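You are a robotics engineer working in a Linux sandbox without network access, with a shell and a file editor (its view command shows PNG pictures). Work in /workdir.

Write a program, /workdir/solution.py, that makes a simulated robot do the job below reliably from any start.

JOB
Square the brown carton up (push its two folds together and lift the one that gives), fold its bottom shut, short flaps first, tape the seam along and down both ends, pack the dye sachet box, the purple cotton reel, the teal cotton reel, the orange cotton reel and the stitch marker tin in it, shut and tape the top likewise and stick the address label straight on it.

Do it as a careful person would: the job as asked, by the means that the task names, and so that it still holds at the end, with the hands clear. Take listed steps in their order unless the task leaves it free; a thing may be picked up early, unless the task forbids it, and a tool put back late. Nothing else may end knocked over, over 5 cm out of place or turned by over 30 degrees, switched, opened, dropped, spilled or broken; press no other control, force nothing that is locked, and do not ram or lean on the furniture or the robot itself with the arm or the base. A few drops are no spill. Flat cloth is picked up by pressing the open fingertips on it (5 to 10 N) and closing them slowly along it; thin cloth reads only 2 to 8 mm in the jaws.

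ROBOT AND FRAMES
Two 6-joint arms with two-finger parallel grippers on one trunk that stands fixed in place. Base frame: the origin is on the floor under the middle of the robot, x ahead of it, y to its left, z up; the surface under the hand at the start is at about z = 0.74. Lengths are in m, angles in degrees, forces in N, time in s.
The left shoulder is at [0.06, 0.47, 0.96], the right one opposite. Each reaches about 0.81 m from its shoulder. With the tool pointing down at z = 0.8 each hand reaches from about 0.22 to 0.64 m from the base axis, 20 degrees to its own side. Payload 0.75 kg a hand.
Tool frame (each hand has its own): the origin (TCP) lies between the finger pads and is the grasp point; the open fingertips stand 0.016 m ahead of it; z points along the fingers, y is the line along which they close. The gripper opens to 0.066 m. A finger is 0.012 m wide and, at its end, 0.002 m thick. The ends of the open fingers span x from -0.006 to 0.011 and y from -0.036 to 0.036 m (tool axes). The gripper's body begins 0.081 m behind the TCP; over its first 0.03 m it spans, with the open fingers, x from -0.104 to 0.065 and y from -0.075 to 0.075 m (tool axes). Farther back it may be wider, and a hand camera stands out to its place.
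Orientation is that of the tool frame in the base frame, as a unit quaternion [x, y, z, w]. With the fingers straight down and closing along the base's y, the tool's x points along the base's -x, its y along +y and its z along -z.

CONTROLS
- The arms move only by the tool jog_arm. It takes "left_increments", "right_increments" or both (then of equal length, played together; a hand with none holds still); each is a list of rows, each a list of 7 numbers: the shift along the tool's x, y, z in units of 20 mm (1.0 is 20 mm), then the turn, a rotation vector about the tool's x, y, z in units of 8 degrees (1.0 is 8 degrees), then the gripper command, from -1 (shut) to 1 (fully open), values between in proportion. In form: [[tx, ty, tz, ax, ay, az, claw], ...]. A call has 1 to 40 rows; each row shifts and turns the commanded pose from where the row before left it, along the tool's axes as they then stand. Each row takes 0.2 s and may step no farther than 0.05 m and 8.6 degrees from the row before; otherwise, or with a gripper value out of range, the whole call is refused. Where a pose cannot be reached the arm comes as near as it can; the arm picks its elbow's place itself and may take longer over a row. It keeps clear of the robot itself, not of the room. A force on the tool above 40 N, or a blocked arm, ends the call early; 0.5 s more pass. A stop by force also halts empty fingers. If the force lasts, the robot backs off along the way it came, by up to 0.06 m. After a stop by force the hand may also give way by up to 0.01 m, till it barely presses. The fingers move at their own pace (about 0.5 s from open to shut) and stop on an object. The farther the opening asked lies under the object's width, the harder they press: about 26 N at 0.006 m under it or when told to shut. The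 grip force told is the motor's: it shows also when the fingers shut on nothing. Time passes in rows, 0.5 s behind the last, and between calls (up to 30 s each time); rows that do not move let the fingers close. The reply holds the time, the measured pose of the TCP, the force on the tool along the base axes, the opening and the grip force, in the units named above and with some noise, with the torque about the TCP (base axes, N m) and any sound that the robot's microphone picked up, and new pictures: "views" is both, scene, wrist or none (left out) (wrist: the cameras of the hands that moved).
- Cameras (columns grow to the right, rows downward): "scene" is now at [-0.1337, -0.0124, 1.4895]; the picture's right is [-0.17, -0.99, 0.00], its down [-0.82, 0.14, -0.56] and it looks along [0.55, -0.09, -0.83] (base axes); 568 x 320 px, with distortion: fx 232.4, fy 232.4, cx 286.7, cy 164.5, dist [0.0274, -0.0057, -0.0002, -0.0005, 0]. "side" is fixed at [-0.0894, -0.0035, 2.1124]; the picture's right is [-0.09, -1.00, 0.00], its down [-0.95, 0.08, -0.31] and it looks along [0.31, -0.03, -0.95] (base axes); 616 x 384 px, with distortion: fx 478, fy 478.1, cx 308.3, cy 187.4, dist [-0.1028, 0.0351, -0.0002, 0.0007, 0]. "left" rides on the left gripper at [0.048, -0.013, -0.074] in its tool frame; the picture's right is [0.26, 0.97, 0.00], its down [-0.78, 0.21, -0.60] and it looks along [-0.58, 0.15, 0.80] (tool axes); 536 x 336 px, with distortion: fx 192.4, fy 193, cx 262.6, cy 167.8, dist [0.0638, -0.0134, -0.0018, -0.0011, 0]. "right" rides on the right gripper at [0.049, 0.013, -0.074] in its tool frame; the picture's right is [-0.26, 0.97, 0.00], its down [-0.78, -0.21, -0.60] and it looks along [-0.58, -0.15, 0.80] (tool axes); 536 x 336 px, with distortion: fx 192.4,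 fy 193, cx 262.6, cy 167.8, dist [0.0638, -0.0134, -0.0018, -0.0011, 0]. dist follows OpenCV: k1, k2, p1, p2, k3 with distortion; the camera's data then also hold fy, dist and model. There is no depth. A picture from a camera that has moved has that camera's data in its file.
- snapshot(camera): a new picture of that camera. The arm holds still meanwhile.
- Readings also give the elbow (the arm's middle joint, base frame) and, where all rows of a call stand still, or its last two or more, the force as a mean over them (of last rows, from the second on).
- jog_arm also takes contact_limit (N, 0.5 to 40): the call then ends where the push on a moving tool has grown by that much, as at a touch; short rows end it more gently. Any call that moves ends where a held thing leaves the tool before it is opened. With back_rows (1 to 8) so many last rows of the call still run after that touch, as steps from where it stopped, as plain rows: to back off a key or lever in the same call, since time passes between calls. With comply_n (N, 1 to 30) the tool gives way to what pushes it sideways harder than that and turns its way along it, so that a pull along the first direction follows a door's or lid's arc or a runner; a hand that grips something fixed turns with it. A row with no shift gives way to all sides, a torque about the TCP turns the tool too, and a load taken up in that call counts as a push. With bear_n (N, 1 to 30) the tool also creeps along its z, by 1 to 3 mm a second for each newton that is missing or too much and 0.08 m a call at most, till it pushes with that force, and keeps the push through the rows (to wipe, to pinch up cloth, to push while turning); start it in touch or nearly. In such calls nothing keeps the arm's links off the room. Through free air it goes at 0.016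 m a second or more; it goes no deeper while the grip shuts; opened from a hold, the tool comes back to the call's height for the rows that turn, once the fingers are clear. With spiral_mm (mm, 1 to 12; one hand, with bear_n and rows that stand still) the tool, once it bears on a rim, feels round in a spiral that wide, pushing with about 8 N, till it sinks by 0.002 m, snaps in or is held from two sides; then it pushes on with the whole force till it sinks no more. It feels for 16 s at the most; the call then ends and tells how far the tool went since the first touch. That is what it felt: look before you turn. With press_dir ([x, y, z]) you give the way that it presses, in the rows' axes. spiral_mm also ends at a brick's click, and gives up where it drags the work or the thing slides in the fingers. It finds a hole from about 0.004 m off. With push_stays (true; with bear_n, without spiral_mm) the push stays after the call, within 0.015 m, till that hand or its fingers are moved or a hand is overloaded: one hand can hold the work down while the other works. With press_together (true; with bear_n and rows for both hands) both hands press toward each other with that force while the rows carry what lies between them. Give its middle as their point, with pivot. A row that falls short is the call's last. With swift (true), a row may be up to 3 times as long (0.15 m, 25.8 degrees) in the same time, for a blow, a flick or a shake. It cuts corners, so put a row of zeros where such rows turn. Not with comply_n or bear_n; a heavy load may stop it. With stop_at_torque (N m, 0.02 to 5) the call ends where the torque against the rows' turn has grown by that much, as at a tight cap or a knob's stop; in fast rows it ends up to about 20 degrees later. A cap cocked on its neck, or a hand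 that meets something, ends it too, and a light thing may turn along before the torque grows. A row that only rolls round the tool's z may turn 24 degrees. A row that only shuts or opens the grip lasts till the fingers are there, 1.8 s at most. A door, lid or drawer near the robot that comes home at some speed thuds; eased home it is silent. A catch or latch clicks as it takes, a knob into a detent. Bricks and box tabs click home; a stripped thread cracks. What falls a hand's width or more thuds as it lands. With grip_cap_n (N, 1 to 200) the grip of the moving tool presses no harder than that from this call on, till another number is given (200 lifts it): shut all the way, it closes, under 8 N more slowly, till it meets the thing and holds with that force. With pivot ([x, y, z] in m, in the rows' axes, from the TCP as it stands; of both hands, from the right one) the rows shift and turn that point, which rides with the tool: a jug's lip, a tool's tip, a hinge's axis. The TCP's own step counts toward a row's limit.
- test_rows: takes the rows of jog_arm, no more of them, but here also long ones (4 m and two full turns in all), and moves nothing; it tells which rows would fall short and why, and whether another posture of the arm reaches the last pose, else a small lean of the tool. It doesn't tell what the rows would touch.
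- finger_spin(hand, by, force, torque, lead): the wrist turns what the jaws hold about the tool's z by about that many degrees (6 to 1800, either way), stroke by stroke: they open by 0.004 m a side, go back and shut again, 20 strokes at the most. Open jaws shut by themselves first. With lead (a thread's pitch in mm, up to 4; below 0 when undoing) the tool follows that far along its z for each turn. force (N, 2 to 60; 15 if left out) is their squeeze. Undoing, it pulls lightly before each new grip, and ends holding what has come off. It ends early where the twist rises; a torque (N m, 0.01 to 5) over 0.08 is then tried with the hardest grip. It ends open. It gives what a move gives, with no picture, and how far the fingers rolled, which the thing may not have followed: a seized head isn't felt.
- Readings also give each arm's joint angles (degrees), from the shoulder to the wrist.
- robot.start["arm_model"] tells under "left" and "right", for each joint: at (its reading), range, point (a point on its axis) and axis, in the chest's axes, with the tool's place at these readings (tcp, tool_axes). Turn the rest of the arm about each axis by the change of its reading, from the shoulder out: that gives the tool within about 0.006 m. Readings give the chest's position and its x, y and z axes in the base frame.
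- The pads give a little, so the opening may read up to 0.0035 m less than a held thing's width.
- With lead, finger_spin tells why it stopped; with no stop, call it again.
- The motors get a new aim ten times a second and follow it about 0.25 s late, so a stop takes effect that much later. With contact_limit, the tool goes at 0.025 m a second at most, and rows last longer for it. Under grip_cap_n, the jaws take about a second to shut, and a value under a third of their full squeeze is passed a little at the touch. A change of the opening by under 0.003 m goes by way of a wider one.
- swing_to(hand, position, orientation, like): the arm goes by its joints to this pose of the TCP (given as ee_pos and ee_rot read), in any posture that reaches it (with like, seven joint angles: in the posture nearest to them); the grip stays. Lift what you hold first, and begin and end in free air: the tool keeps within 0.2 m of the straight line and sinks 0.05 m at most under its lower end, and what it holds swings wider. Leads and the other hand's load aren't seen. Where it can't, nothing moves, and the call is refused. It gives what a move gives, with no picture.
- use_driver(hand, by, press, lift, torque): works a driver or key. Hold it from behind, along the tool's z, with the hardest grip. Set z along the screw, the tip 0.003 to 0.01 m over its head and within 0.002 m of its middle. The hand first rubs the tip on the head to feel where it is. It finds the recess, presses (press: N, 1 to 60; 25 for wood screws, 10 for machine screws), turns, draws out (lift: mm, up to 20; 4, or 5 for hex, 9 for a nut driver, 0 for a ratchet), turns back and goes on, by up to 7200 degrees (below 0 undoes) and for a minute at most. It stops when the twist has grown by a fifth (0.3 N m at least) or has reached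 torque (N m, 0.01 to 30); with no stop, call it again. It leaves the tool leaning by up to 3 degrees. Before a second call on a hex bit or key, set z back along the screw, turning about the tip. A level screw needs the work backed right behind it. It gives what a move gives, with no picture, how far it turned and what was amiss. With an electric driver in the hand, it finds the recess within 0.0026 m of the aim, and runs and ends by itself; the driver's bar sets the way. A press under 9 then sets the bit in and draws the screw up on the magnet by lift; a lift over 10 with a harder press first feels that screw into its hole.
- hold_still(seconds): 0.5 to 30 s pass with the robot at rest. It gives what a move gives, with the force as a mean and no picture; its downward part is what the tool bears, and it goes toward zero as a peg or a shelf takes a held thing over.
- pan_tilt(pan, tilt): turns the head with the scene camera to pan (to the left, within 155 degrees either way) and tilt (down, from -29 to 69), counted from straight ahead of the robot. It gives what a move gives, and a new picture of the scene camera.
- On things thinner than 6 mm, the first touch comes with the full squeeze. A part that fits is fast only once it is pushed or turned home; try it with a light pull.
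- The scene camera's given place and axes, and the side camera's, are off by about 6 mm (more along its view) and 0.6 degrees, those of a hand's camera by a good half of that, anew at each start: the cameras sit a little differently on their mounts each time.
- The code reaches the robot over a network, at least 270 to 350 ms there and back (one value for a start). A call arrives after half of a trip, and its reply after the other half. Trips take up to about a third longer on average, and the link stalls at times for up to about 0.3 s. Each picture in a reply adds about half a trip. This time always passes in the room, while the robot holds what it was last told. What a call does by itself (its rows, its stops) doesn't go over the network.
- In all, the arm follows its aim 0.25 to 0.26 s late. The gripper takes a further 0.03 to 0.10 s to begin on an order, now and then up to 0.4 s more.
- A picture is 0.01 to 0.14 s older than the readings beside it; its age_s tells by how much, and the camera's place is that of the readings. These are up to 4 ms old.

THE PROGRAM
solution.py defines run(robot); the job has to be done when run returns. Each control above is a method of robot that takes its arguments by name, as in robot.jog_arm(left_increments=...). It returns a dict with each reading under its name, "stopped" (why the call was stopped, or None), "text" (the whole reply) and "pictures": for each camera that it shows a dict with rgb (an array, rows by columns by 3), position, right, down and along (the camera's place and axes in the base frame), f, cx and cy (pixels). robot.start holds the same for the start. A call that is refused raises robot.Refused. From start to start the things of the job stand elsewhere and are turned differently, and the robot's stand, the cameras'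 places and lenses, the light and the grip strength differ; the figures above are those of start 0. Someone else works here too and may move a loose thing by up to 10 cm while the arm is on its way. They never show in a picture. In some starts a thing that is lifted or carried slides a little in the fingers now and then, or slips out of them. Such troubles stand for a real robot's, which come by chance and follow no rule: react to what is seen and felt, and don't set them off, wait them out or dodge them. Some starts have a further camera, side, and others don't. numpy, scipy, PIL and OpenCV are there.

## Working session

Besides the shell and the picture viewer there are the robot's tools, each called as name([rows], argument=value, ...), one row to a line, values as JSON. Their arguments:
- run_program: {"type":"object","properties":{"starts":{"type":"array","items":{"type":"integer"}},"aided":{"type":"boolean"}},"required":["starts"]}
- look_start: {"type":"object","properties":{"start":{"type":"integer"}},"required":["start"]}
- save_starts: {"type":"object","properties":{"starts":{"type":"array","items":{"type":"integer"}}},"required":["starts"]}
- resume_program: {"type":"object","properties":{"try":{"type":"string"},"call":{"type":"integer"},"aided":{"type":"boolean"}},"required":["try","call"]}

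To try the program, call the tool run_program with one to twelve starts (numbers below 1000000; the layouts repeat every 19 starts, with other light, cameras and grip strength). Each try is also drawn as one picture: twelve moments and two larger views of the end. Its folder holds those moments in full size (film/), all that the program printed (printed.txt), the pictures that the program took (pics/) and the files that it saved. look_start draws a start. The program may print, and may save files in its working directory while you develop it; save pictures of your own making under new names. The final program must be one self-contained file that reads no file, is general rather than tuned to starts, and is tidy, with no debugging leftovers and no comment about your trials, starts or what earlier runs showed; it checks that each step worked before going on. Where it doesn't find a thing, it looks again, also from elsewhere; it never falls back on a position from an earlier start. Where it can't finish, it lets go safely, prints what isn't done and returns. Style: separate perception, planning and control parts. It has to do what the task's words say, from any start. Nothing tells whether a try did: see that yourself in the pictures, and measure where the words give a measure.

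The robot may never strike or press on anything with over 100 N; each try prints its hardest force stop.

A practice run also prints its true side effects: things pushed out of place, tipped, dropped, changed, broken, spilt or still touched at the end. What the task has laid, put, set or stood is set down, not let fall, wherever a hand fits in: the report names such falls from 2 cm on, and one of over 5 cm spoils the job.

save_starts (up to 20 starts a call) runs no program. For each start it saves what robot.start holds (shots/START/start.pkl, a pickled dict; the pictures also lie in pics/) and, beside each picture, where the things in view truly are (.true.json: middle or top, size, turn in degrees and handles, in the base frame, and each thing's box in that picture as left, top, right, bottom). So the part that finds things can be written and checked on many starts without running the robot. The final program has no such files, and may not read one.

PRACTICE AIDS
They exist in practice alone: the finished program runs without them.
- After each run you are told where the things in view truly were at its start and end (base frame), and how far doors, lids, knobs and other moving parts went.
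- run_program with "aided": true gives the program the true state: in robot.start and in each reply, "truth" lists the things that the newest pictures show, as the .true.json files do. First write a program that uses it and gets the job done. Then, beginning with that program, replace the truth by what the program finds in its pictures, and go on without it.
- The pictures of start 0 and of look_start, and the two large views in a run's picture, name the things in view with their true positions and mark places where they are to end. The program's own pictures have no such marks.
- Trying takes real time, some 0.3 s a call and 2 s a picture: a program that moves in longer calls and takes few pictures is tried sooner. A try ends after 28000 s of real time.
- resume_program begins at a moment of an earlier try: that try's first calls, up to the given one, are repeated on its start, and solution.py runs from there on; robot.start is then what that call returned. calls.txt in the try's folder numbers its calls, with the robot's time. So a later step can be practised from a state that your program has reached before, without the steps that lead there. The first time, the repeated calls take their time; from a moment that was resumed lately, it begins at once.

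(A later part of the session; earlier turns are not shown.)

```bash
cd /workdir; cat dev/src/5_job.py
```

```text
# ======================================================================================
# The job
# ======================================================================================

HEAD = (-10.0, 52.0)
UNSEEN = [block(shift(0.4, 0, TABLE), (1.0, 2.0, 0.14))]
LOW_THINGS = block(shift(0.4, 0, TABLE), (1.0, 2.0, 0.05))
THINGS = ("leaflet", "address label", "tape gun", *sorted(ITEMS, key=lambda name: "reel" not in name))
WIDTHS = {"tape gun": 0.023, **{name: size[1] for name, size in ITEMS.items()}}


@dataclass(frozen=True)
class Hold:
    """What a hand holds, a place for it on the table, and the hand's way down to that place."""
    name: str
    place: np.ndarray
    way: list


class Job:
    """The steps of the job, and what is known of the table."""

    def __init__(self, robot):
        self.arms = Arms(robot)
        self.calibration = Calibration()
        self.table = self.stations = None
        self.carton, self.doubts = None, []
        self.places, self.holds, self.used = {}, {}, []
        self.gun_grip, self.label_askew = HANGING_GRIP, 0.0

    def steps(self):
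        """What each step does, and the step."""
        return [("look round", self.survey), ("square the carton", self.square), ("stand it on its top", self.stand_up),
                ("fold the bottom's short flaps", lambda: self.fold_short_flaps(self.stations.bottom)),
                ("fold the bottom's long flaps", self.fold_long_flaps), ("tape the bottom", self.tape),
                ("turn the carton upright", self.turn_upright), ("open the top wide", self.spread_long_flaps),
                *((f"pack the {name}", partial(self.pack, name)) for name in ITEMS),
                ("fold the top's short flaps", lambda: self.fold_short_flaps(self.stations.top)),
                ("fold the top's long flaps", self.fold_long_flaps), ("tape the top", self.tape),
                ("take the label", self.take_label), ("stick the label on", self.lay_label),
                ("smooth the label", self.smooth_label), ("take the hands clear", self.let_go)]

    def persist(self, step, tries=6):
        """Makes room and does a step; where that fails, frees the hands, looks at things afresh and tries again."""
        for attempt in range(tries):
            try:
                if attempt:
                    self.let_go()
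                    self.take_stock()
                self.make_room()
                return step()
            except Failure as failure:
                if attempt == tries - 1:
                    raise
                print(f"Trying again: {failure}.")
                say("   @", *(f"{x.name}:{x.lineno}" for x in traceback.extract_tb(failure.__traceback__)[1:4]))  #DEV

    # ---- Getting about

    def obstacles(self, *without):
        if self.stations is None:
            return UNSEEN + [BASE_PLATE]
        return bulks(self.places, *without) + [BASE_PLATE, self.carton.bulk()]

    def travel(self, **poses):
        self.arms.travel(self.obstacles() + [LOW_THINGS], **poses)

    def approach(self, paths):
        """Takes the hands to the beginning of their paths and along them."""
        self.travel(**{side: path[0].pose for side, path in paths.items()})
        self.arms.grip(rows=2, **{side: path[0].opening for side, path in paths.items()})
        self.arms.move(STEADY, **paths)
        self.arms.settle(*paths)

    def let_go(self):
        """Puts back what the hands hold, and takes them out of the way."""
        arms = self.arms
        for side in [side for side in self.holds if not self.grips(side, self.holds[side].name)]:
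            print(f"The {self.holds.pop(side).name} has slipped from the fingers.")
            arms.hands[side].load = None
        low = [side for side in SIDES if clearance(apply(arms.goal(side).pose, hand_points()), self.obstacles()) < 0.03]
        for side in low:
            if arms.hands[side].load is None:
                arms.grip(**{side: max(0.05, arms.goal(side).opening)})
        for side in low:
            with suppress(Unreachable):
                arms.move(STEADY, **{side: shift(z=0.08) @ arms.goal(side).pose @ shift(z=-0.015)})
        for side in list(self.holds):
            self.put_back(side)
        for side in SIDES:
            self.travel(**{side: HOME[side]})

    # ---- Looking

    def look(self, camera):
        return self.calibration.correct(Shot(camera, *self.arms.snapshot(camera)))

    def survey(self):
        """Calibrates arms and cameras on the flat carton, finds the things and chooses where to work."""
        arms = self.arms
        for side in SIDES:
            arms.swing(side, HOME[side])
        arms.grip(rows=1, left=FULL_OPENING, right=FULL_OPENING)
        arms.turn_head(*HEAD)
        shots = [self.look("scene")]
        self.calibration.balance(shots)
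        flat = search_carton([self.calibration.correct(shots[0])], lying_carton(placed(0.35, -0.1, TABLE, -90)), 0.25, range(-40, 41, 4))
        middle, views = origin(flat.pose), {}
        for side in SIDES:
            beside = np.array([0.38, middle[1] + 0.37 * OUTWARD[side], TABLE])
            poses = calibration_poses(side, middle + 0.04 * OUTWARD[side] * Y)
            for pose in poses + [lookout(side, beside, [beside + (-0.1, 0, 0.32)], UNSEEN)]:
                arms.travel(UNSEEN, **{side: pose})
                shots.append(self.look(side))
            views[side] = [shots[0], shots[-1]]
            arms.travel(UNSEEN, **{side: HOME[side]})
        self.calibration.balance(shots)
        self.carton, misfits = self.calibration.solve(shots, flat)
        if not confirmed(shots, self.carton, misfits):
            raise Failure("the flat carton is not to be seen")
        for side in SIDES:
            arms.hands[side].offsets = self.calibration.offsets[side]
        self.table = table_top(shots[0])
        y = origin(self.carton.bed())[1]
        for name in THINGS:
            centre, radius = {"leaflet": ((0.55, y - 0.07), 0.15), "tape gun": ((0.42, y - 0.42), 0.2)}.get(name, ((0.38, y + 0.32), 0.3))
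            self.notice(name, views["right" if name == "tape gun" else "left"], centre, radius)
        self.seek_missing()
        self.stations = choose_stations(self.carton.bed(), self.places, self.table)
        say("   stations", *((origin(p)[:2], round(heading(p))) for p in (self.carton.bed(), *vars(self.stations).values())))  #DEV

    def take_stock(self):
        """Finds the carton and the things anew."""
        if self.stations is not None:
            self.observe_carton()
            self.seek_missing()

    def notice(self, name, shots, centre, radius, **threshold):
        """Notes the place of a thing if the pictures show it."""
        place = find(shots, name, centre, radius, bulks(self.places, name) + [BASE_PLATE, self.carton.bulk()], **threshold)
        say("   ", name, None if place is None else (origin(place)[:2].round(3).tolist(), round(heading(place))), "%.2f" % find.score)  #DEV
        if place is not None:
            self.places[name] = place
        return place is not None

    def review(self, shots):
        """Notes the new places of the things that the pictures show to have been moved."""
        for name in [name for name in THINGS[1:] if name in self.places]:
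            centre = origin(self.places[name])
            if find(shots, name, centre, 0.012, self.obstacles(name)) is None:
                self.notice(name, shots, centre, 0.13)

    def seek_missing(self):
        for name in THINGS:
            if name not in [*self.places, *self.used]:
                self.seek(name)

    def seek(self, name):
        """Looks for a thing all over the table."""
        for side in sorted(SIDES, key=lambda side: (side == "right") != (name in ("tape gun", "leaflet"))):
            for x, y in ((0.42, 0.25), (0.3, 0.1), (0.5, 0.08), (0.3, 0.38), (0.52, 0.38)):
                target = np.array([x, y * OUTWARD[side] - 0.1 * (side == "right"), TABLE])
                eyes = [target + (-back, 0, up) for up in (0.26, 0.32) for back in (0.04, 0.1)]
                with suppress(Unreachable):
                    self.travel(**{side: lookout(side, target, eyes, self.obstacles(), self.arms.goal(side).pose)})
                if self.notice(name, [self.look(side)], target, 0.2):
                    return
            self.travel(**{side: HOME[side]})
        raise Failure(f"the {name} is nowhere to be seen")

    def sight(self, name, side):
        """Looks at a thing from near by, and returns the small motion from its expected place to the true one."""
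        expected, shots = self.places.pop(name), [self.look(side)]
        if self.notice(name, shots, origin(expected), 0.12) or self.notice(name, shots, origin(expected), 0.01, least=0.2):
            self.places[name] = self.places[name] @ turn(Z, 180 * (apart(self.places[name], expected)[1] > 90))
            distance, angle = apart(self.places[name], expected)
            if distance < 0.012 and angle < 10:
                return self.places[name] @ inverse(expected)
        raise Failure(f"the {name} is not where it was")

    def expect(self, carton, *others):
        """Before the carton is handled: checks that it is still there, and notes what it should and may become."""
        if not covers([self.look("scene")], self.carton):
            say("      before", covers.last)  #DEV
            raise Failure("the carton is not where it was")
        say("      before", covers.last)  #DEV
        self.carton, self.doubts = carton, [*others, self.carton]

    def observe_carton(self):
        """Looks at the carton with all three cameras and updates its model."""
        middle = origin(self.carton.pose)
        for back in (0.06, -0.02):
            eyes = {side: [(middle[0] - back, middle[1] + out * OUTWARD[side], middle[2] + up)
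                           for out, up in ((0.2, 0.22), (0.26, 0.24), (0.34, 0.26))] for side in SIDES}
            shots = self.look_at({side: middle for side in SIDES}, eyes)
            carton = locate_carton(shots, [self.carton, *self.doubts])
            if carton is not None:
                say("   carton", origin(carton.pose), round(heading(carton.pose), 1), round(carton.skew, 1), np.round(carton.upper))  #DEV
                self.carton, self.doubts = carton, []
                self.review(shots)
                return
        raise Failure("the carton is not to be seen as it should be")

    def look_at(self, targets, eyes):
        """Pictures from the head, and from each free hand of its target from one of its eyes."""
        eyes = {side: eyes[side] for side in SIDES if self.arms.hands[side].load is None}
        self.arms.grip(rows=1, **{side: FULL_OPENING for side in eyes})
        self.travel(**{side: lookout(side, targets[side], eyes[side], self.obstacles(), self.arms.goal(side).pose) for side in eyes})
        return [self.look(camera) for camera in (*eyes, "scene")]

    # ---- Loose things

    def grips(self, side, name):
        """Whether the fingers are as far apart as a thing is wide."""
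        return abs(self.arms.opening(side) - WIDTHS[name] + 0.0017) < 0.005

    def take(self, side, name, load, lift):
        """Closes a hand that is at its grasp, and lifts the thing."""
        arms, grasp = self.arms, self.arms.goal(side).pose
        arms.grip(**{side: 0.0})
        place = self.places.pop(name)
        if not self.grips(side, name):
            raise Failure(f"the fingers did not close on the {name}")
        self.holds[side] = Hold(name, place, [shift(z=lift) @ grasp, grasp])
        arms.hands[side].load = load
        arms.move(CAREFUL, **{side: shift(z=lift) @ grasp})

    def set_down(self, side, way, opening):
        """Lowers what a hand holds along a way, and opens the hand."""
        arms = self.arms
        self.travel(**{side: way[0]})
        arms.move(CAREFUL, **{side: way[1:-1] + [shift(z=0.012) @ way[-1]]})
        arms.hands[side].load = None
        arms.move(GENTLE, **{side: way[-1]})
        if not self.grips(side, self.holds[side].name):
            raise Failure(f"the {self.holds[side].name} is no longer in the hand")
        arms.grip(**{side: opening})
        del self.holds[side]

    def put_back(self, side):
        hold = self.holds[side]
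        self.set_down(side, hold.way, wide_enough(hold.name) if hold.name in ITEMS else FULL_OPENING)
        self.places[hold.name] = hold.place
        self.arms.move(STEADY, **{side: [hold.way[-1] @ shift(z=-0.04), hover(hold.way[-1])]})
        self.notice(hold.name, [self.look(side)], origin(hold.place), 0.03)

    def pick(self, side, name, tilt):
        arms = self.arms
        grasp, ease = item_grasp(side, name, self.places[name], tilt, self.obstacles(name))
        say("   pick", name, tilt, round(ease, 1), side)  #DEV
        if ease < 0:
            raise Unreachable(f"the {side} hand cannot get at the {name}")
        self.travel(**{side: hover(grasp)})
        arms.grip(rows=1, **{side: FULL_OPENING})
        grasp = self.sight(name, side) @ grasp
        arms.move(STEADY, **{side: grasp @ shift(z=-0.045)})
        arms.settle(side)
        self.sight(name, side)
        arms.grip(rows=1, **{side: wide_enough(name)})
        arms.move(GENTLE, **{side: grasp})
        self.take(side, name, ITEM_LOAD, 0.06)

    def make_room(self):
        """Moves the things that are in the way of the work, or that could not be taken for packing."""
        for _ in range(3 * len(ITEMS) if self.stations else 0):
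            upright = self.carton.lower == SHUT
            open_carton = self.carton if upright else standing_carton(self.stations.pack, SHUT).with_flaps(long=SPREAD)
            busy = self.stations.busy(self.carton.bed() if self.carton.lying else None)
            transfer = Clearing(busy, self.table, self.carton.bulk(), open_carton.bulk()).next_transfer(self.places)
            if transfer is None:
                return
            name, side = transfer.name, transfer.side
            self.travel(**{other: HOME[other] for other in SIDES if other != side})
            self.pick(side, name, transfer.tilt)
            pose, _ = item_grasp(side, name, transfer.spot, transfer.tilt, self.obstacles())
            self.holds[side] = Hold(name, transfer.spot, [shift(z=0.06) @ pose, pose])
            self.put_back(side)

    def pack(self, name):
        arms = self.arms
        if name not in self.used:
            self.travel(right=HOME["right"])
            self.pick("left", name, SLOTS[name][4])
            way = packing_way(self.carton, name)
            self.set_down("left", way, ITEMS[name][1] + 0.008)
            self.used.append(name)
            arms.move(STEADY, left=way[1])
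            arms.move(STEADY, left=Goal(way[0], opening=FULL_OPENING))
            self.look("left")  #DEV
            say("   ", [(t["name"][:6], np.round(apply(inverse(self.carton.pose), np.array(t["centre"])) * 1000 + (0, 0, 52)).astype(int).tolist(), t.get("tilt")) for t in self.arms.robot.last.get("truth", []) if t["name"] in self.used[-1:]])  #DEV
        if len(self.used) == len(ITEMS):
            self.observe_carton()

    # ---- Erecting and folding

    def drag(self, top, motion):
        """Slides the carton over the table, pressing on a frame on its top."""
        approach, touch, drag, leave = sliding_goals(top, motion @ top, self.carton.corners()[:, 2].max() + 0.07 - top[2, 3])
        self.travel(left=HOME["left"])
        self.approach({"right": approach})
        self.expect(replace(self.carton, pose=motion @ self.carton.pose))
        self.arms.touch(right=touch)
        self.arms.move(GENTLE, right=drag)
        self.arms.move(STEADY, right=leave)
        self.observe_carton()

    def draw_in(self):
        self.observe_carton()
        for _ in range(3):
            bed = self.carton.bed()
            distance, angle = apart(bed, self.stations.bed)
            if max(distance / 0.01, angle / 4) < (1 if self.carton.skew < 30 else 3):
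                return
            self.drag(bed @ shift(HALF_WIDTH, 0, FLAT_HEIGHT), self.stations.bed @ inverse(bed))
        raise Failure("the flat carton does not follow the fingers")

    def square(self):
        self.draw_in()
        arms, bed = self.arms, self.carton.bed()
        if self.carton.skew < 74:
            approach, touch, squeeze, bend = (fold_goals(bed, part) for part in unfolding(self.carton.skew if self.carton.skew > 6 else FLAT_SKEW))
            self.approach(approach)
            self.expect(*(lying_carton(bed, skew) for skew in (82, 62, 42, 22)))
            arms.touch(**touch)
            arms.move(GENTLE, **squeeze)
            arms.move(GENTLE, **bend)
            arms.move(CAREFUL, **fold_goals(bed, FOLD_LEAVE))
            self.observe_carton()
        if not 74 <= self.carton.skew <= 106:
            raise Failure("the carton did not stay square")

    def turn_over(self, stages, turned):
        approach, squeeze, carry, release = map(wall_goals, stages)
        self.approach(approach)
        self.expect(turned)
        self.arms.move(GENTLE, **squeeze)
        self.arms.move(STEADY, **carry)
        self.arms.move(GENTLE, **release)
        self.observe_carton()

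    def stand_up(self):
        if self.carton.lying:
            standing = replace(standing_carton(self.stations.pack), skew=self.carton.skew)
            self.turn_over(standing_up(self.carton, standing), standing)
        if self.carton.lying:
            raise Failure("the carton is still lying")

    def turn_upright(self):
        if self.carton.lower != SHUT:
            upright = replace(standing_carton(self.stations.pack, SHUT), skew=180 - self.carton.skew)
            self.turn_over(turning_upright(self.carton, upright), upright)
        if self.carton.lower != SHUT:
            raise Failure("the carton is still upside down")

    def fold_short_flaps(self, place):
        """Folds the short flaps in, and carries the carton by them to where it is taped."""
        arms, rim = self.arms, self.carton.rim
        approach, sweep, pinch = map(short_flap_goals, short_flap_fold(rim))
        folded = self.carton.with_flaps(short=98)
        self.approach(approach)
        self.expect(folded)
        arms.move(CAREFUL, **sweep)
        arms.move(GENTLE, **pinch)
        if not all(CARD < arms.opening(side) < 4 * CARD for side in SIDES):
            raise Failure("the fingers did not pinch the short flaps to their walls")
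        self.carton, self.doubts = replace(folded, pose=place).resting(), [folded]
        carry, release = map(short_flap_goals, short_flap_carry(rim, self.carton.rim))
        arms.move(CAREFUL, **carry)
        arms.move(STEADY, **release)
        self.observe_carton()

    def bend_long_flaps(self, goals, stages, rest):
        """Returns the angles at which the flaps have come to rest."""
        approach, bend, back = (goals(self.carton.rim, part) for part in stages)
        self.approach(approach)
        self.expect(self.carton.with_flaps(long=rest), self.carton.with_flaps(long=rest / 2))
        self.arms.move(GENTLE, **bend)
        self.arms.move(STEADY, **back)
        self.observe_carton()
        return self.carton.upper[::2]

    def fold_long_flaps(self):
        if min(self.bend_long_flaps(long_flap_goals, long_flap_fold(min(self.carton.upper[::2])), 46)) < 32:
            raise Failure("the long flaps did not stay folded")

    def spread_long_flaps(self):
        if max(self.bend_long_flaps(spreading_goals, long_flap_spread(), SPREAD)) > -25:
            raise Failure("the long flaps did not stay open")

    # ---- Taping

    def take_gun(self):
        arms, place = self.arms, self.places["tape gun"]
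        grasp = gun_grasp(place, self.obstacles("tape gun"))
        self.travel(right=gun_view(place, grasp))
        grasp = self.sight("tape gun", "right") @ grasp
        arms.move(STEADY, right=[shift(z=0.07) @ grasp, shift(z=0.02) @ grasp])
        arms.move(GENTLE, right=grasp)
        self.gun_grip = HANGING_GRIP
        self.take("right", "tape gun", gun_load(self.gun_grip), 0.17)

    def roll(self, stages, pace=GENTLE):
        """Draws the gun through the stages and returns what was heard."""
        self.arms.sounds.clear()
        self.arms.move(pace, right=roller_goals(self.carton.rim, self.gun_grip, stages))
        gun_state(self)  #DEV
        return self.arms.sounds

    def tape(self):
        arms, rim = self.arms, self.carton.rim
        self.take_gun()
        self.travel(right=roller_goal(rim, self.gun_grip, *TAPE_BESIDE).pose)
        hold = seam_hold(rim)
        self.travel(left=hold[0].pose)
        self.expect(replace(self.carton, upper=SHUT))
        arms.move(STEADY, left=hold[1])
        arms.move(GENTLE, left=hold[2])
        self.roll(TAPE_READY, STEADY)
        grip = locate_gun([self.look("left"), self.look("scene")], arms.pose("right"), self.gun_grip)
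        if grip is not None:
            self.gun_grip = grip
        self.roll(TAPE_FAR_WALL)
        self.roll(TAPE_FAR_HALF)
        arms.move(STEADY, left=seam_hold(rim, -0.095)[1])
        self.travel(left=side_hold(rim)[0].pose)
        arms.move(STEADY, left=side_hold(rim))
        self.roll(TAPE_NEAR_HALF)
        self.roll(TAPE_NEAR_WALL)
        self.roll(TAPE_CUT)
        self.roll(TAPE_LEAVE, STEADY)
        self.travel(right=roller_goal(rim, self.gun_grip, *TAPE_BESIDE).pose)
        arms.move(STEADY, left=side_hold(rim)[::-1])
        self.put_back("right")
        self.observe_carton()
        self.check_tape()

    def check_tape(self):
        rim = self.carton.rim
        ends = {side: apply(rim, (-OUTWARD[side] * HALF_LENGTH, 0, -0.02)) for side in SIDES}
        eyes = {side: apply(rim, grid((0.23, 0.2, 0.17), (-0.09, -0.13), (0.09, 0.14)) * (-OUTWARD[side], -OUTWARD[side], 1)) for side in SIDES}
        shares = taped_shares(self.look_at(ends, eyes), rim)
        say("   tape", shares.round(2))  #DEV
        if shares.min() < 0.85 or self.carton.upper != SHUT:
            raise Failure("the tape does not run along the seam and down both ends")

    # ---- The label

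    def make_way_for_label(self):
        """Slides the carton to where the label can be taken and laid on it; returns how far askew the fingers take it."""
        for _ in range(3):
            place = self.carton.place()
            askew, spot = choose_labelling(place, self.places, self.table)
            say("   askew", askew, origin(spot)[:2].round(2), spot is place)  #DEV
            if spot is place:
                break
            self.drag(self.carton.rim, spot @ inverse(place))
        return askew

    def take_label(self):
        arms = self.arms
        if "address label" in self.places:
            self.label_askew = self.make_way_for_label()
            middle = origin(self.places["address label"]) + (LABEL_HEIGHT - TABLE) * Z
            eyes = [middle + (-0.08, 0.02, up) for up in (0.17, 0.22)]
            self.travel(right=HOME["right"])
            self.travel(left=lookout("left", middle, eyes, self.obstacles(), arms.goal("left").pose))
            self.sight("address label", "left")
            frame = shift(z=LABEL_HEIGHT - TABLE) @ self.places["address label"]
            self.approach({"left": label_goals(frame, self.label_askew, LABEL_APPROACH)})
            arms.move(GENTLE, left=label_goals(frame, self.label_askew, LABEL_PINCH + LABEL_PEEL))
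            arms.hands["left"].load = LABEL_LOAD
            self.places["label feeder"] = self.places.pop("address label")
            self.used.append("address label")

    def lay_label(self):
        """The left hand lays the label down, and slides its glued finger out while the right one holds the label."""
        arms, frame = self.arms, self.carton.rim @ LABEL_ON_RIM
        self.take_label()
        self.approach({"right": smoothing_goals("right", frame, SMOOTH_READY)})
        self.approach({"left": label_goals(frame, self.label_askew, LABEL_ARRIVE)})
        error = locate_label([self.look("right"), self.look("scene")], held_label(frame, LABEL_ARRIVE[-1]), 5)
        if error is None:
            arms.hands["left"].load = None
            self.used.remove("address label")
            del self.places["label feeder"]
            raise Failure("the label is not in the fingers")
        aim = frame @ inverse(error) if abs(heading(error)) > 2.5 or length(origin(error)) > 0.008 else frame
        arms.move(GENTLE, left=label_goals(aim, self.label_askew, LABEL_LAY))
        self.hold_label("right")
        arms.move(GENTLE, left=label_goals(aim, self.label_askew, LABEL_LEAVE))
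        arms.hands["left"].load = None

    def hold_label(self, side):
        goals = partial(smoothing_goals, side, self.carton.rim @ LABEL_ON_RIM)
        self.arms.move(CAREFUL, **{side: goals(SMOOTH_DOWN)})
        self.arms.touch(**{side: goals(SMOOTH_TOUCH)})
        self.arms.move(GENTLE, **{side: goals(SMOOTH_HOLD)})

    def smooth_label(self):
        """Each hand rubs its half of the label outwards while the other one holds the carton."""
        arms, frame = self.arms, self.carton.rim @ LABEL_ON_RIM
        for side in ("right", "left"):
            if not arms.goal(side).push.any():
                self.approach({side: smoothing_goals(side, frame, SMOOTH_DOWN[:1])})
                self.hold_label(side)
        for side in SIDES:
            arms.move(GENTLE, **{side: smoothing_goals(side, frame, SMOOTH_RUB + SMOOTH_HOLD * (side == "left"))})
        arms.move(STEADY, **{side: smoothing_goals(side, frame, SMOOTH_DOWN[::-1]) for side in SIDES})
        self.observe_carton()
        error = locate_label([self.look(camera) for camera in (*SIDES, "scene")], self.carton.rim @ LABEL_ON_RIM, 0.5)
        if error is None or abs(heading(error)) > 6:
            print("The label does not lie straight on the carton.")


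def run(robot):
    job = Job(robot)
    steps = job.steps()
    for index, (_, step) in enumerate(steps):
        try:
            job.persist(step)
        except Failure as failure:
            print(f"Stopped: {failure}. Not done: {', '.join(what for what, _ in steps[index:])}.")
            with suppress(Failure):
                job.let_go()
            return
    print("The carton is packed, taped and labelled.")
```

```bash
cd /workdir; cat dev/src/3_planning.py | head -420
```

```text
# ======================================================================================
# Planning
# ======================================================================================

# The longest step and the largest turn of one row.
BRISK, STEADY, CAREFUL, GENTLE = (0.035, 7.0), (0.015, 5.0), (0.01, 3.0), (0.006, 3.0)
DOWN = aimed((0, 0, 0), -Z, -X)
HOVER = 0.11
HOME = {side: shift(0.3, 0.58 * OUTWARD[side], 1.06) @ DOWN for side in SIDES}


@dataclass(frozen=True)
class Goal:
    """A TCP pose, the force to exert there at a point of the tool frame, and the opening.

    An opening of None keeps the one before.
    """
    pose: np.ndarray
    push: np.ndarray = field(default_factory=lambda: np.zeros(3))
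    contact: np.ndarray = field(default_factory=lambda: np.zeros(3))
    opening: float | None = None

    def within(self, frame):
        """The goal in the base frame, if it is given in this frame."""
        return replace(self, pose=frame @ self.pose, push=frame[:3, :3] @ self.push)


@dataclass(frozen=True)
class Load:
    """A held thing: its weight, and its centre and outline in the tool frame."""
    weight: float
    centre: np.ndarray
    points: np.ndarray

    def bulk(self, pose):
        """Small blocks on the outline, with the tool at a pose."""
        return [Box(pose @ shift(*point), np.full(3, 0.012)) for point in self.points]


# ---- Paths ---------------------------------------------------------------------------

def path_margin(side, poses):
    """The least joint margin along a path; negative also where a joint would have to wrap round."""
    joints = np.array([joints_for(side, pose) for pose in poses])
    if len(joints) > 1 and np.abs(np.diff(joints, axis=0)).max() > 180:
        return -180.0
    return min(joint_margin(row) for row in joints)


def check_path(side, poses, start_joints):
    """Raises unless the arm can follow the poses; it may come back from beyond its range."""
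    allowed = min(0.0, joint_margin(start_joints) - 1)
    if path_margin(side, poses) < allowed or np.abs(joints_for(side, poses[0]) - start_joints).max() > 180:
        raise Unreachable(f"the {side} arm cannot reach {np.round(origin(poses[-1]), 2)}")


def straight_rows(starts, paths, pace):
    """One goal per row along straight lines; the hands pass their goals together."""
    paths = {side: path if isinstance(path, list) else [path] for side, path in paths.items()}
    rows = {side: [] for side in paths}
    now = dict(starts)
    for index in range(max(map(len, paths.values()))):
        ends = {}
        for side, path in paths.items():
            end = path[min(index, len(path) - 1)]
            end = end if isinstance(end, Goal) else Goal(end)
            ends[side] = replace(end, opening=now[side].opening) if end.opening is None else end
        count = int(max(max(*np.divide(apart(now[side].pose, end.pose), pace), length(end.push - now[side].push) / 3)
                        for side, end in ends.items())) + 1
        for side, end in ends.items():
            start = now[side]
            rows[side] += [replace(end, pose=blend(start.pose, end.pose, share),
                                   push=start.push + share * (end.push - start.push),
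                                   contact=end.contact if end.push.any() else start.contact)
                           for share in np.arange(1, count + 1) / count]
        now = ends
    return rows


def clearance(points, obstacles):
    return min(box.distance(points).min() for box in obstacles)


DETOURS = sorted(grid((0, -15, 15, -35, 35), (0, -8, -16, -28, -42, 12), (0, -15, 15, 35), (0,), (0, -30, 30), (0,)),
                 key=lambda detour: length(detour * (1, 1, 1, 1, 0.6, 1)))


def joint_path(side, first, last, obstacles, outline):
    """Joint angles from first to last, with the least detour that keeps the arm off the obstacles."""
    def room(joints):
        points = arm_points(side, joints, outline)
        return np.array([box.distance(points).min() for box in obstacles])

    shares = np.linspace(0, 1, 8 + int(np.abs(last - first).max() / 8))[:, None]
    wanted = np.minimum(0.035, np.minimum(room(first) + 0.06 * shares, room(last) + 0.06 * (1 - shares)) - 0.006)
    low, high = np.min([JOINT_RANGE[0] + (0, 0, 12, 0, 0, 0), first, last], axis=0), np.max([JOINT_RANGE[1], first, last], axis=0)
    best, least = None, 0.025
    order = list(range(1, len(shares) - 1))
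    for detour in DETOURS:
        path = np.clip(first + shares * (last - first) + np.minimum(1, 4 * np.minimum(shares, 1 - shares)) * detour, low, high)
        lack = 0.0
        for index in list(order):
            lack = max(lack, np.max(wanted[index] - room(path[index])))
            if lack >= least:
                order.sort(key=lambda other: abs(other - index))
                break
        else:
            best, least = path, lack - 0.002
            if least <= 0:
                break
    if best is None:
        raise Unreachable(f"the {side} arm has no free way to {np.round(origin(tool_pose(side, last)), 2)}")
    say("      lack", round(least + 0.002, 3)) if least > 0.005 else None  #DEV
    return best


def joint_rows(side, start, pose, obstacles, load=None):
    """One goal per row along a free way in the joints' space."""
    outline = hand_points() if load is None else np.vstack([hand_points(), load.points])
    path = joint_path(side, joints_for(side, start.pose), joints_for(side, pose), obstacles, outline)
    poses = [tool_pose(side, joints) for joints in path]
    times = np.cumsum([0] + [np.max(np.divide(apart(a, b), BRISK)) for a, b in itertools.pairwise(poses)])
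    ticks = np.linspace(0, times[-1], int(times[-1]) + 2)[1:-1]
    rows = np.column_stack([np.interp(ticks, times, column) for column in path.T])
    return [Goal(step, opening=start.opening) for step in [tool_pose(side, joints) for joints in rows] + [pose]]


def viewpoint(side, eye, target, roll):
    """The TCP pose with the hand's camera at eye, looking at target, rolled about that line."""
    sight = aimed(eye, np.asarray(target) - eye, X + 0.01 * Y) @ turn(Z, roll)
    return sight @ inverse(aimed(CAMERA_PLACE[side], CAMERA_AXIS[side], -X))


def calibration_poses(side, target, count=8):
    """Poses that see the target from postures as different as may be, in an order with short ways."""
    poses = []
    for x, y, z, roll in grid((0.2, 0.28, 0.36), (-0.06, 0.04, 0.14, 0.24), (0.98, 1.06), range(0, 360, 30)):
        pose = viewpoint(side, np.array([x, target[1] + y * OUTWARD[side], z]), target, roll)
        hand, joints = apply(pose, hand_points()), joints_for(side, pose)
        easy = joint_margin(joints) > 12 and joints[2] < 135 and abs(joints[3]) < 110
        if easy and hand[:, 2].min() > 0.89 and hand[:, 0].max() < 0.5:
            poses.append(pose)
    if len(poses) < count:
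        raise Unreachable(f"the {side} hand cannot look at the carton")
    joints = np.array([joints_for(side, pose) for pose in poses]) * (1, 1, 1, 1, 1, 0.5)
    home = joints_for(side, HOME[side]) * (1, 1, 1, 1, 1, 0.5)
    chosen = [np.argmin(length(joints - home))]
    while len(chosen) < count:
        chosen.append(np.argmax(length(joints[:, None] - joints[chosen]).min(axis=1)))
    order = min(itertools.permutations(chosen),
                key=lambda way: np.abs(np.diff([home, *joints[list(way)], home], axis=0)).max(axis=1).sum())
    return [poses[index] for index in order]


def lookout(side, target, eyes, obstacles, near=None):
    """The pose nearest to near that sees the target from the first of the eyes that allows one."""
    near = joints_for(side, HOME[side] if near is None else near)
    for eye in eyes:
        poses = [viewpoint(side, np.array(eye, float), target, roll) for roll in range(0, 360, 15)]
        poses = [pose for pose in poses if joint_margin(joints_for(side, pose)) > 3
                 and clearance(apply(pose, hand_points()), obstacles) > 0.02]
        if poses:
            return min(poses, key=lambda pose: length(joints_for(side, pose) - near))
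    raise Unreachable(f"the {side} hand cannot look at {np.round(target, 2)}")


# ---- Handling the carton with both hands ---------------------------------------------
# The left hand works at the carton's -x end, the right one at its +x end.

def both(goal_at, stages):
    """A path for each hand: goal_at(end, *stage) for all stages, where end is -1 or 1."""
    return {side: [goal_at(-OUTWARD[side], *stage) for stage in stages] for side in SIDES}


def between(first, second, count):
    return [blend(first, second, share) for share in np.arange(1, count + 1) / count]


def edge_goal(point, inward, tilt, push):
    """The open fingertips side by side, tilted from straight down towards inward; level, they end on the point."""
    edge = np.array([FINGER_WIDTH / 2 * (1 if tilt > 90 else -1), 0, FINGERTIP])
    point = point - edge[0] * Z
    pose = aimed(point, sin(tilt) * inward - cos(tilt) * Z, -cos(tilt) * inward - sin(tilt) * Z) @ shift(*-edge)
    return Goal(pose, push, edge, FULL_OPENING)


def press_goal(frame, point, inward, lean, force):
    """The open fingertips side by side on something level."""
    pose = fingertips(point + FINGER_WIDTH / 2 * sin(lean) * Z, sin(lean) * inward - cos(lean) * Z, -inward)
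    return Goal(pose, -force * Z, FINGERTIP * Z, FULL_OPENING).within(frame)


def sliding_goals(start, goal, above):
    """The right hand comes from above, presses on the carton and draws a frame on its top from start to goal.

    Returns the goals of the approach, the touch, the drag and the way up.
    """
    def goal_at(frame, height, force, drag=0.0):
        press = press_goal(frame, height * Z, -X, 14, force)
        return replace(press, push=press.push + drag * unit(origin(goal) - origin(start)))

    return ([goal_at(start, above, 0), goal_at(start, 0.015, 0)], [goal_at(start, 0, 0)],
            [goal_at(start, 0, 10), goal_at(start, 0, 10, 5), goal_at(goal, 0, 10, 5), goal_at(goal, 0, 10), goal_at(goal, 0.012, 0)],
            [goal_at(goal, above, 0)])


def fold_goals(bed, stages):
    """Holds the two outer folds of the lying tube.

    A stage gives the skew, how far the lower long wall is raised about the fold that stays on the
    table, the left hand's tilt, the squeeze, and how far the hands stay out from and above the folds.
    The right hand stays nearly upright, or its fold would slide up the fingers.
    """
    def goal_at(end, skew, raised, tilt, force, gap=0.0, lift=0.0):
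        pivot = np.array([HALF_LENGTH - CARD, 0, CARD])
        folds = {-1: pivot + 2 * (HALF_LENGTH - CARD) * (sin(raised) * Z - cos(raised) * X),
                 1: pivot + 2 * (HALF_WIDTH - CARD) * (sin(skew - raised) * Z + cos(skew - raised) * X)}
        if end > 0:
            tilt, above = np.interp(skew, (50, 135), (14, 25)), np.interp(skew, (20, 50), (-0.003, -0.005))
        else:
            above = np.interp(tilt, (45, 85), (0, 0.005))
        point = folds[end] + end * gap * X + (lift + above) * Z
        point[2] = max(point[2], FINGER_WIDTH * sin(tilt) + lift) - FINGER_WIDTH / 2
        weight = 1.5 * Z * (end < 0 and raised == 0 and force > 0)
        return edge_goal(point, -end * X, tilt, force * unit(folds[-end] - folds[end]) - weight).within(bed)
    return both(goal_at, stages)


def unfolding(skew):
    """The stages that come down beside the folds, touch the table, squeeze, and open the tube from a skew.

    Card springs back, so they go well beyond square.
    """
    tilt = np.interp(skew, (20, 35, 50, 85), (14, 20, 30, 45))
    bend = [(10, 0, 14, 12), (10, 0, 14, 19), (20, 0, 14, 14), (35, 0, 20, 9), (50, 0, 30, 6),
            (75, 8, 50, 4), (100, 26, 75, 3), (130, 43, 90, 3), (139, 47, 90, 2)]
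    return ([(0, 0, tilt, 0, 0.015, lift) for lift in (0.06, 0.009)], [(0, 0, tilt, 0, 0.015)],
            [(skew, 0, tilt, 0, 0.012), (skew, 0, tilt, 0), (skew, 0, tilt, np.interp(skew, (20, 75), (12, 4)))],
            [stage for stage in bend if stage[0] > skew + 5])


FOLD_LEAVE = [(115, 24, 75, 2), (98, 4, 52, 1), (85, 0, 45, 0, 0.012, 0.01), (85, 0, 45, 0, 0.03, 0.06)]


def wall_goals(stages):
    """Presses the open fingertips on the middles of both short walls.

    A stage gives the frame in the tube's middle, the hands' tilt in it, their squeeze and their gap.
    """
    def goal_at(end, frame, tilt, force, gap=0.0):
        return edge_goal(end * (HALF_LENGTH + gap) * X, -end * X, tilt, -end * force * X).within(frame)
    return both(goal_at, stages)


WALL_SQUEEZE = 7.0


def turning_over(start, goal, tilts, roll):
    """Takes the tube by its short walls, rolls it in the air and sets it down.

    Start and goal are the frames of the grip, with the hands' tilts in them. Returns the stages
    of four parts: approach, squeeze and lift, roll and set down, let go.
    """
    unrolled = shift(*np.array([0.34, goal[1, 3], 0.98]) - origin(goal)) @ goal @ turn(X, roll)
    approach = [(shift(z=0.05) @ start, tilts[0], 0, 0.03), (start, tilts[0], 0, 0.015)]
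    squeeze = [(start, tilts[0], 0), (start, tilts[0], WALL_SQUEEZE), (shift(z=0.02) @ start, tilts[0], WALL_SQUEEZE)]
    lifted = shift(z=0.1) @ start
    carry = [(frame, tilts[0], WALL_SQUEEZE) for frame in [lifted] + between(lifted, unrolled, 6)]
    carry += [(unrolled @ turn(X, -angle), 90, WALL_SQUEEZE) for angle in np.linspace(0, roll, 7)]
    carry += [(shift(z=height) @ goal, tilts[1], WALL_SQUEEZE) for height in (0.07, 0.015)]
    release = [(goal, tilts[1], WALL_SQUEEZE), (goal, tilts[1], 0), (goal, tilts[1], 0, 0.03),
               (shift(z=0.06) @ goal, tilts[1], 0, 0.045)]
    return approach, squeeze, carry, release


def standing_up(lying, standing):
    return turning_over(lying.pose @ turn(X, -90), standing.pose @ turn(X, -90), (65, 90), 90)


def turning_upright(bottom_up, upright):
    return turning_over(bottom_up.pose @ shift(z=-0.012), upright.pose @ shift(z=0.012) @ turn(X, 180), (50, 130), 180)


PINCH_OPENING = 0.058


def short_flap_goals(stages):
    """Straddles both short walls from above.

    A stage gives the rim's frame, how far the middle between the fingertips is inside of and above
    the flap's hinge, and the opening.
    """
    def goal_at(end, rim, inside, height, opening):
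        point = (end * (HALF_LENGTH - CARD - inside), 0.01, height)
        return Goal(fingertips(point, sin(10) * Y - cos(10) * Z, -Y), opening=opening).within(rim)
    return both(goal_at, stages)


def short_flap_fold(rim):
    """The inner fingers sweep the flaps in and down; pinched flat to the walls, they stay folded.

    Returns the stages of the approach, the sweep and the pinch.
    """
    sweep = [(-0.03, 0.04), (0, 0.04), (0.02, 0.034), (0.034, 0.018), (0.04, -0.002), (0.032, -0.027)]
    return ([(rim, -0.075, height, PINCH_OPENING) for height in (0.09, 0.04)],
            [(rim, inside - PINCH_OPENING / 2, height, PINCH_OPENING) for inside, height in sweep],
            [(rim, 0.002, -0.027, opening) for opening in (0.05, 0.04, 0.03, 0.02, 0.01, 0, 0, 0)])


def short_flap_carry(rim, goal):
    """Returns the stages that carry the pinched carton to another rim frame, and that let it go there."""
    lifted = [shift(z=0.015) @ frame for frame in [rim] + between(rim, goal, 10)]
    return ([(frame, 0.002, -0.027, 0) for frame in lifted + [goal]],
            [(goal, 0.002, -0.027, opening) for opening in (0.033, 0.05, 0.05)] + [(goal, 0.002, 0.03, 0.05), (goal, -0.06, 0.04, 0.05)])


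FLAP_REACH = 0.057


def long_flap_place(inward, angle, reach):
    """A point in the middle plane of a long flap, and the way that it goes when the flap is folded in."""
    hinge = -(HALF_WIDTH - CARD / 2) * inward - CARD / 2 * Z
    return hinge + reach * (cos(angle) * Z + sin(angle) * inward), cos(angle) * inward - sin(angle) * Z


def long_flap_goals(rim, stages):
    """Pushes both long flaps in with the open fingertips: the left hand the one at +y.

    A stage gives the flaps' angle, the force on them, and how far the fingertips stay off the flaps
    and beyond their usual place on them.
    """
    def goal_at(end, angle, force, gap=0.0, beyond=0.0):
        point, normal = long_flap_place(end * Y, angle, FLAP_REACH + beyond)
        lean = 44 - 12 * end
        pose = fingertips(point - (0.0055 + gap) * normal, sin(lean) * end * Y - cos(lean) * Z, -end * Y)
        return Goal(pose, force * normal, FINGERTIP * Z, FULL_OPENING).within(rim)
    return both(goal_at, stages)


def spreading_goals(rim, stages):
    """Pushes both long flaps out with the shut fingertips, the left hand the one at -y; the stages are as above."""
    def goal_at(end, angle, force, gap=0.0, beyond=0.0):
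        point, normal = long_flap_place(-end * Y, angle, FLAP_REACH + beyond)
        pose = fingertips(point + (0.0055 + gap) * normal, -0.2 * end * Y - 0.45 * end * X - Z, -end * Y)
        return Goal(pose, -force * normal, FINGERTIP * Z, 0.0).within(rim)
    return both(goal_at, stages)


def creasing_force(angle, rest=0.0):
    """What it takes to bend a long flap from where it rests to an angle."""
    return 0.008 * min(abs(angle - rest), 8 + 0.39 * abs(angle)) / FLAP_REACH


def long_flap_fold(start):
    """The stages of the approach to flaps that stand at the start angle, of the fold, and of the way back."""
    return ([(start, 0, 0.04, 0.05), (start, 0, 0.02)],
            [(angle, creasing_force(angle, start)) for angle in np.linspace(start, 90, 14)],
            [(angle, creasing_force(max(angle, 45), 45)) for angle in range(83, 20, -10)] + [(20, 0, 0.05, 0.04)])


SPREAD = -37


def long_flap_spread():
    """The like stages for bending the upright flaps out, to make room for the hand that packs."""
    return ([(0, 0, 0.01, 0.06), (0, 0, 0.01, 0.008)],
            [(angle, creasing_force(angle), 0, 0.008 * (1 + angle / 80)) for angle in np.linspace(0, -80, 11)],
            [(angle, creasing_force(min(angle, -42), -42)) for angle in range(-72, -20, 10)] + [(-22, 0, 0, 0.06)])


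# ---- Picking and packing -------------------------------------------------------------

# Where each thing goes: along and across the carton from its middle, the height of what it stands on, and
# the hand's turn and tilt. All keep to the middle, since the short flaps sweep through the ends when they are folded.
SLOTS = {"dye sachet box": (-0.029, -0.031, 0.005, -90, -16), "purple cotton reel": (0.026, -0.043, 0.005, -90, -20),
         "teal cotton reel": (0.022, 0.012, 0.005, 68, -10), "orange cotton reel": (-0.022, 0.043, 0.005, 108, -20),
         "stitch marker tin": (0.0, 0.0275, 0.006 + REEL[2], 90, -12)}
ITEM_LOAD = Load(0.3, np.zeros(3), grid((-0.04, 0.04), (-0.025, 0.025), (0.04,)))


def item_grip(name, tilt):
    """The TCP's pose in a thing's frame: from above, across its width, tilted about the line between the fingers."""
    return shift(z=max(ITEMS[name][2] - 0.018, 0.01)) @ DOWN @ turn(Y, tilt) @ shift(z=-FINGERTIP)


def hover(pose):
    """Where the hand's camera has a thing in view before it is taken."""
    return pose @ shift(z=-HOVER)


def wide_enough(name):
    """The opening with which the fingers go round a thing."""
    return min(ITEMS[name][1] + 0.016, FULL_OPENING)


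def grasp_ease(side, pose, opening, obstacles):
    """1 or more where a hand has room enough to come, take a thing and lift it; negative where it cannot."""
    margin = path_margin(side, [hover(pose), pose, shift(z=0.06) @ pose])
    if margin < 0:
        return margin
    hand = hand_points(opening)
    passed = np.vstack([apply(step, hand) for step in (pose, pose @ shift(z=-0.03), hover(pose), shift(z=0.03) @ pose, shift(z=0.06) @ pose)])
    above_table = apply(pose, hand[hand[:, 2] < -0.04])[:, 2].min() - TABLE - 0.006
    return min(min(clearance(passed, obstacles), above_table) / 0.006, margin / 4)


def item_grasp(side, name, place, tilt, obstacles):
    """The pose that takes a thing with the most room for a hand and its joints, and its ease."""
    yaws = (0, 180) if name in TURNS else range(0, 360, 15)
    poses = [place @ turn(Z, yaw) @ item_grip(name, tilt) for yaw in yaws]
    return max(((pose, min(grasp_ease(side, pose, wide_enough(name), obstacles), 4)) for pose in poses),
               key=lambda entry: entry[1] - abs(joints_for(side, entry[0])[5]) / 400)


def packing_way(carton, name):
    """The poses that take a thing from above the flaps down to its slot."""
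    along, across, height, yaw, tilt = SLOTS[name]
    floor = carton.pose @ shift(z=-WALL / 2 - CARD / 2)
```

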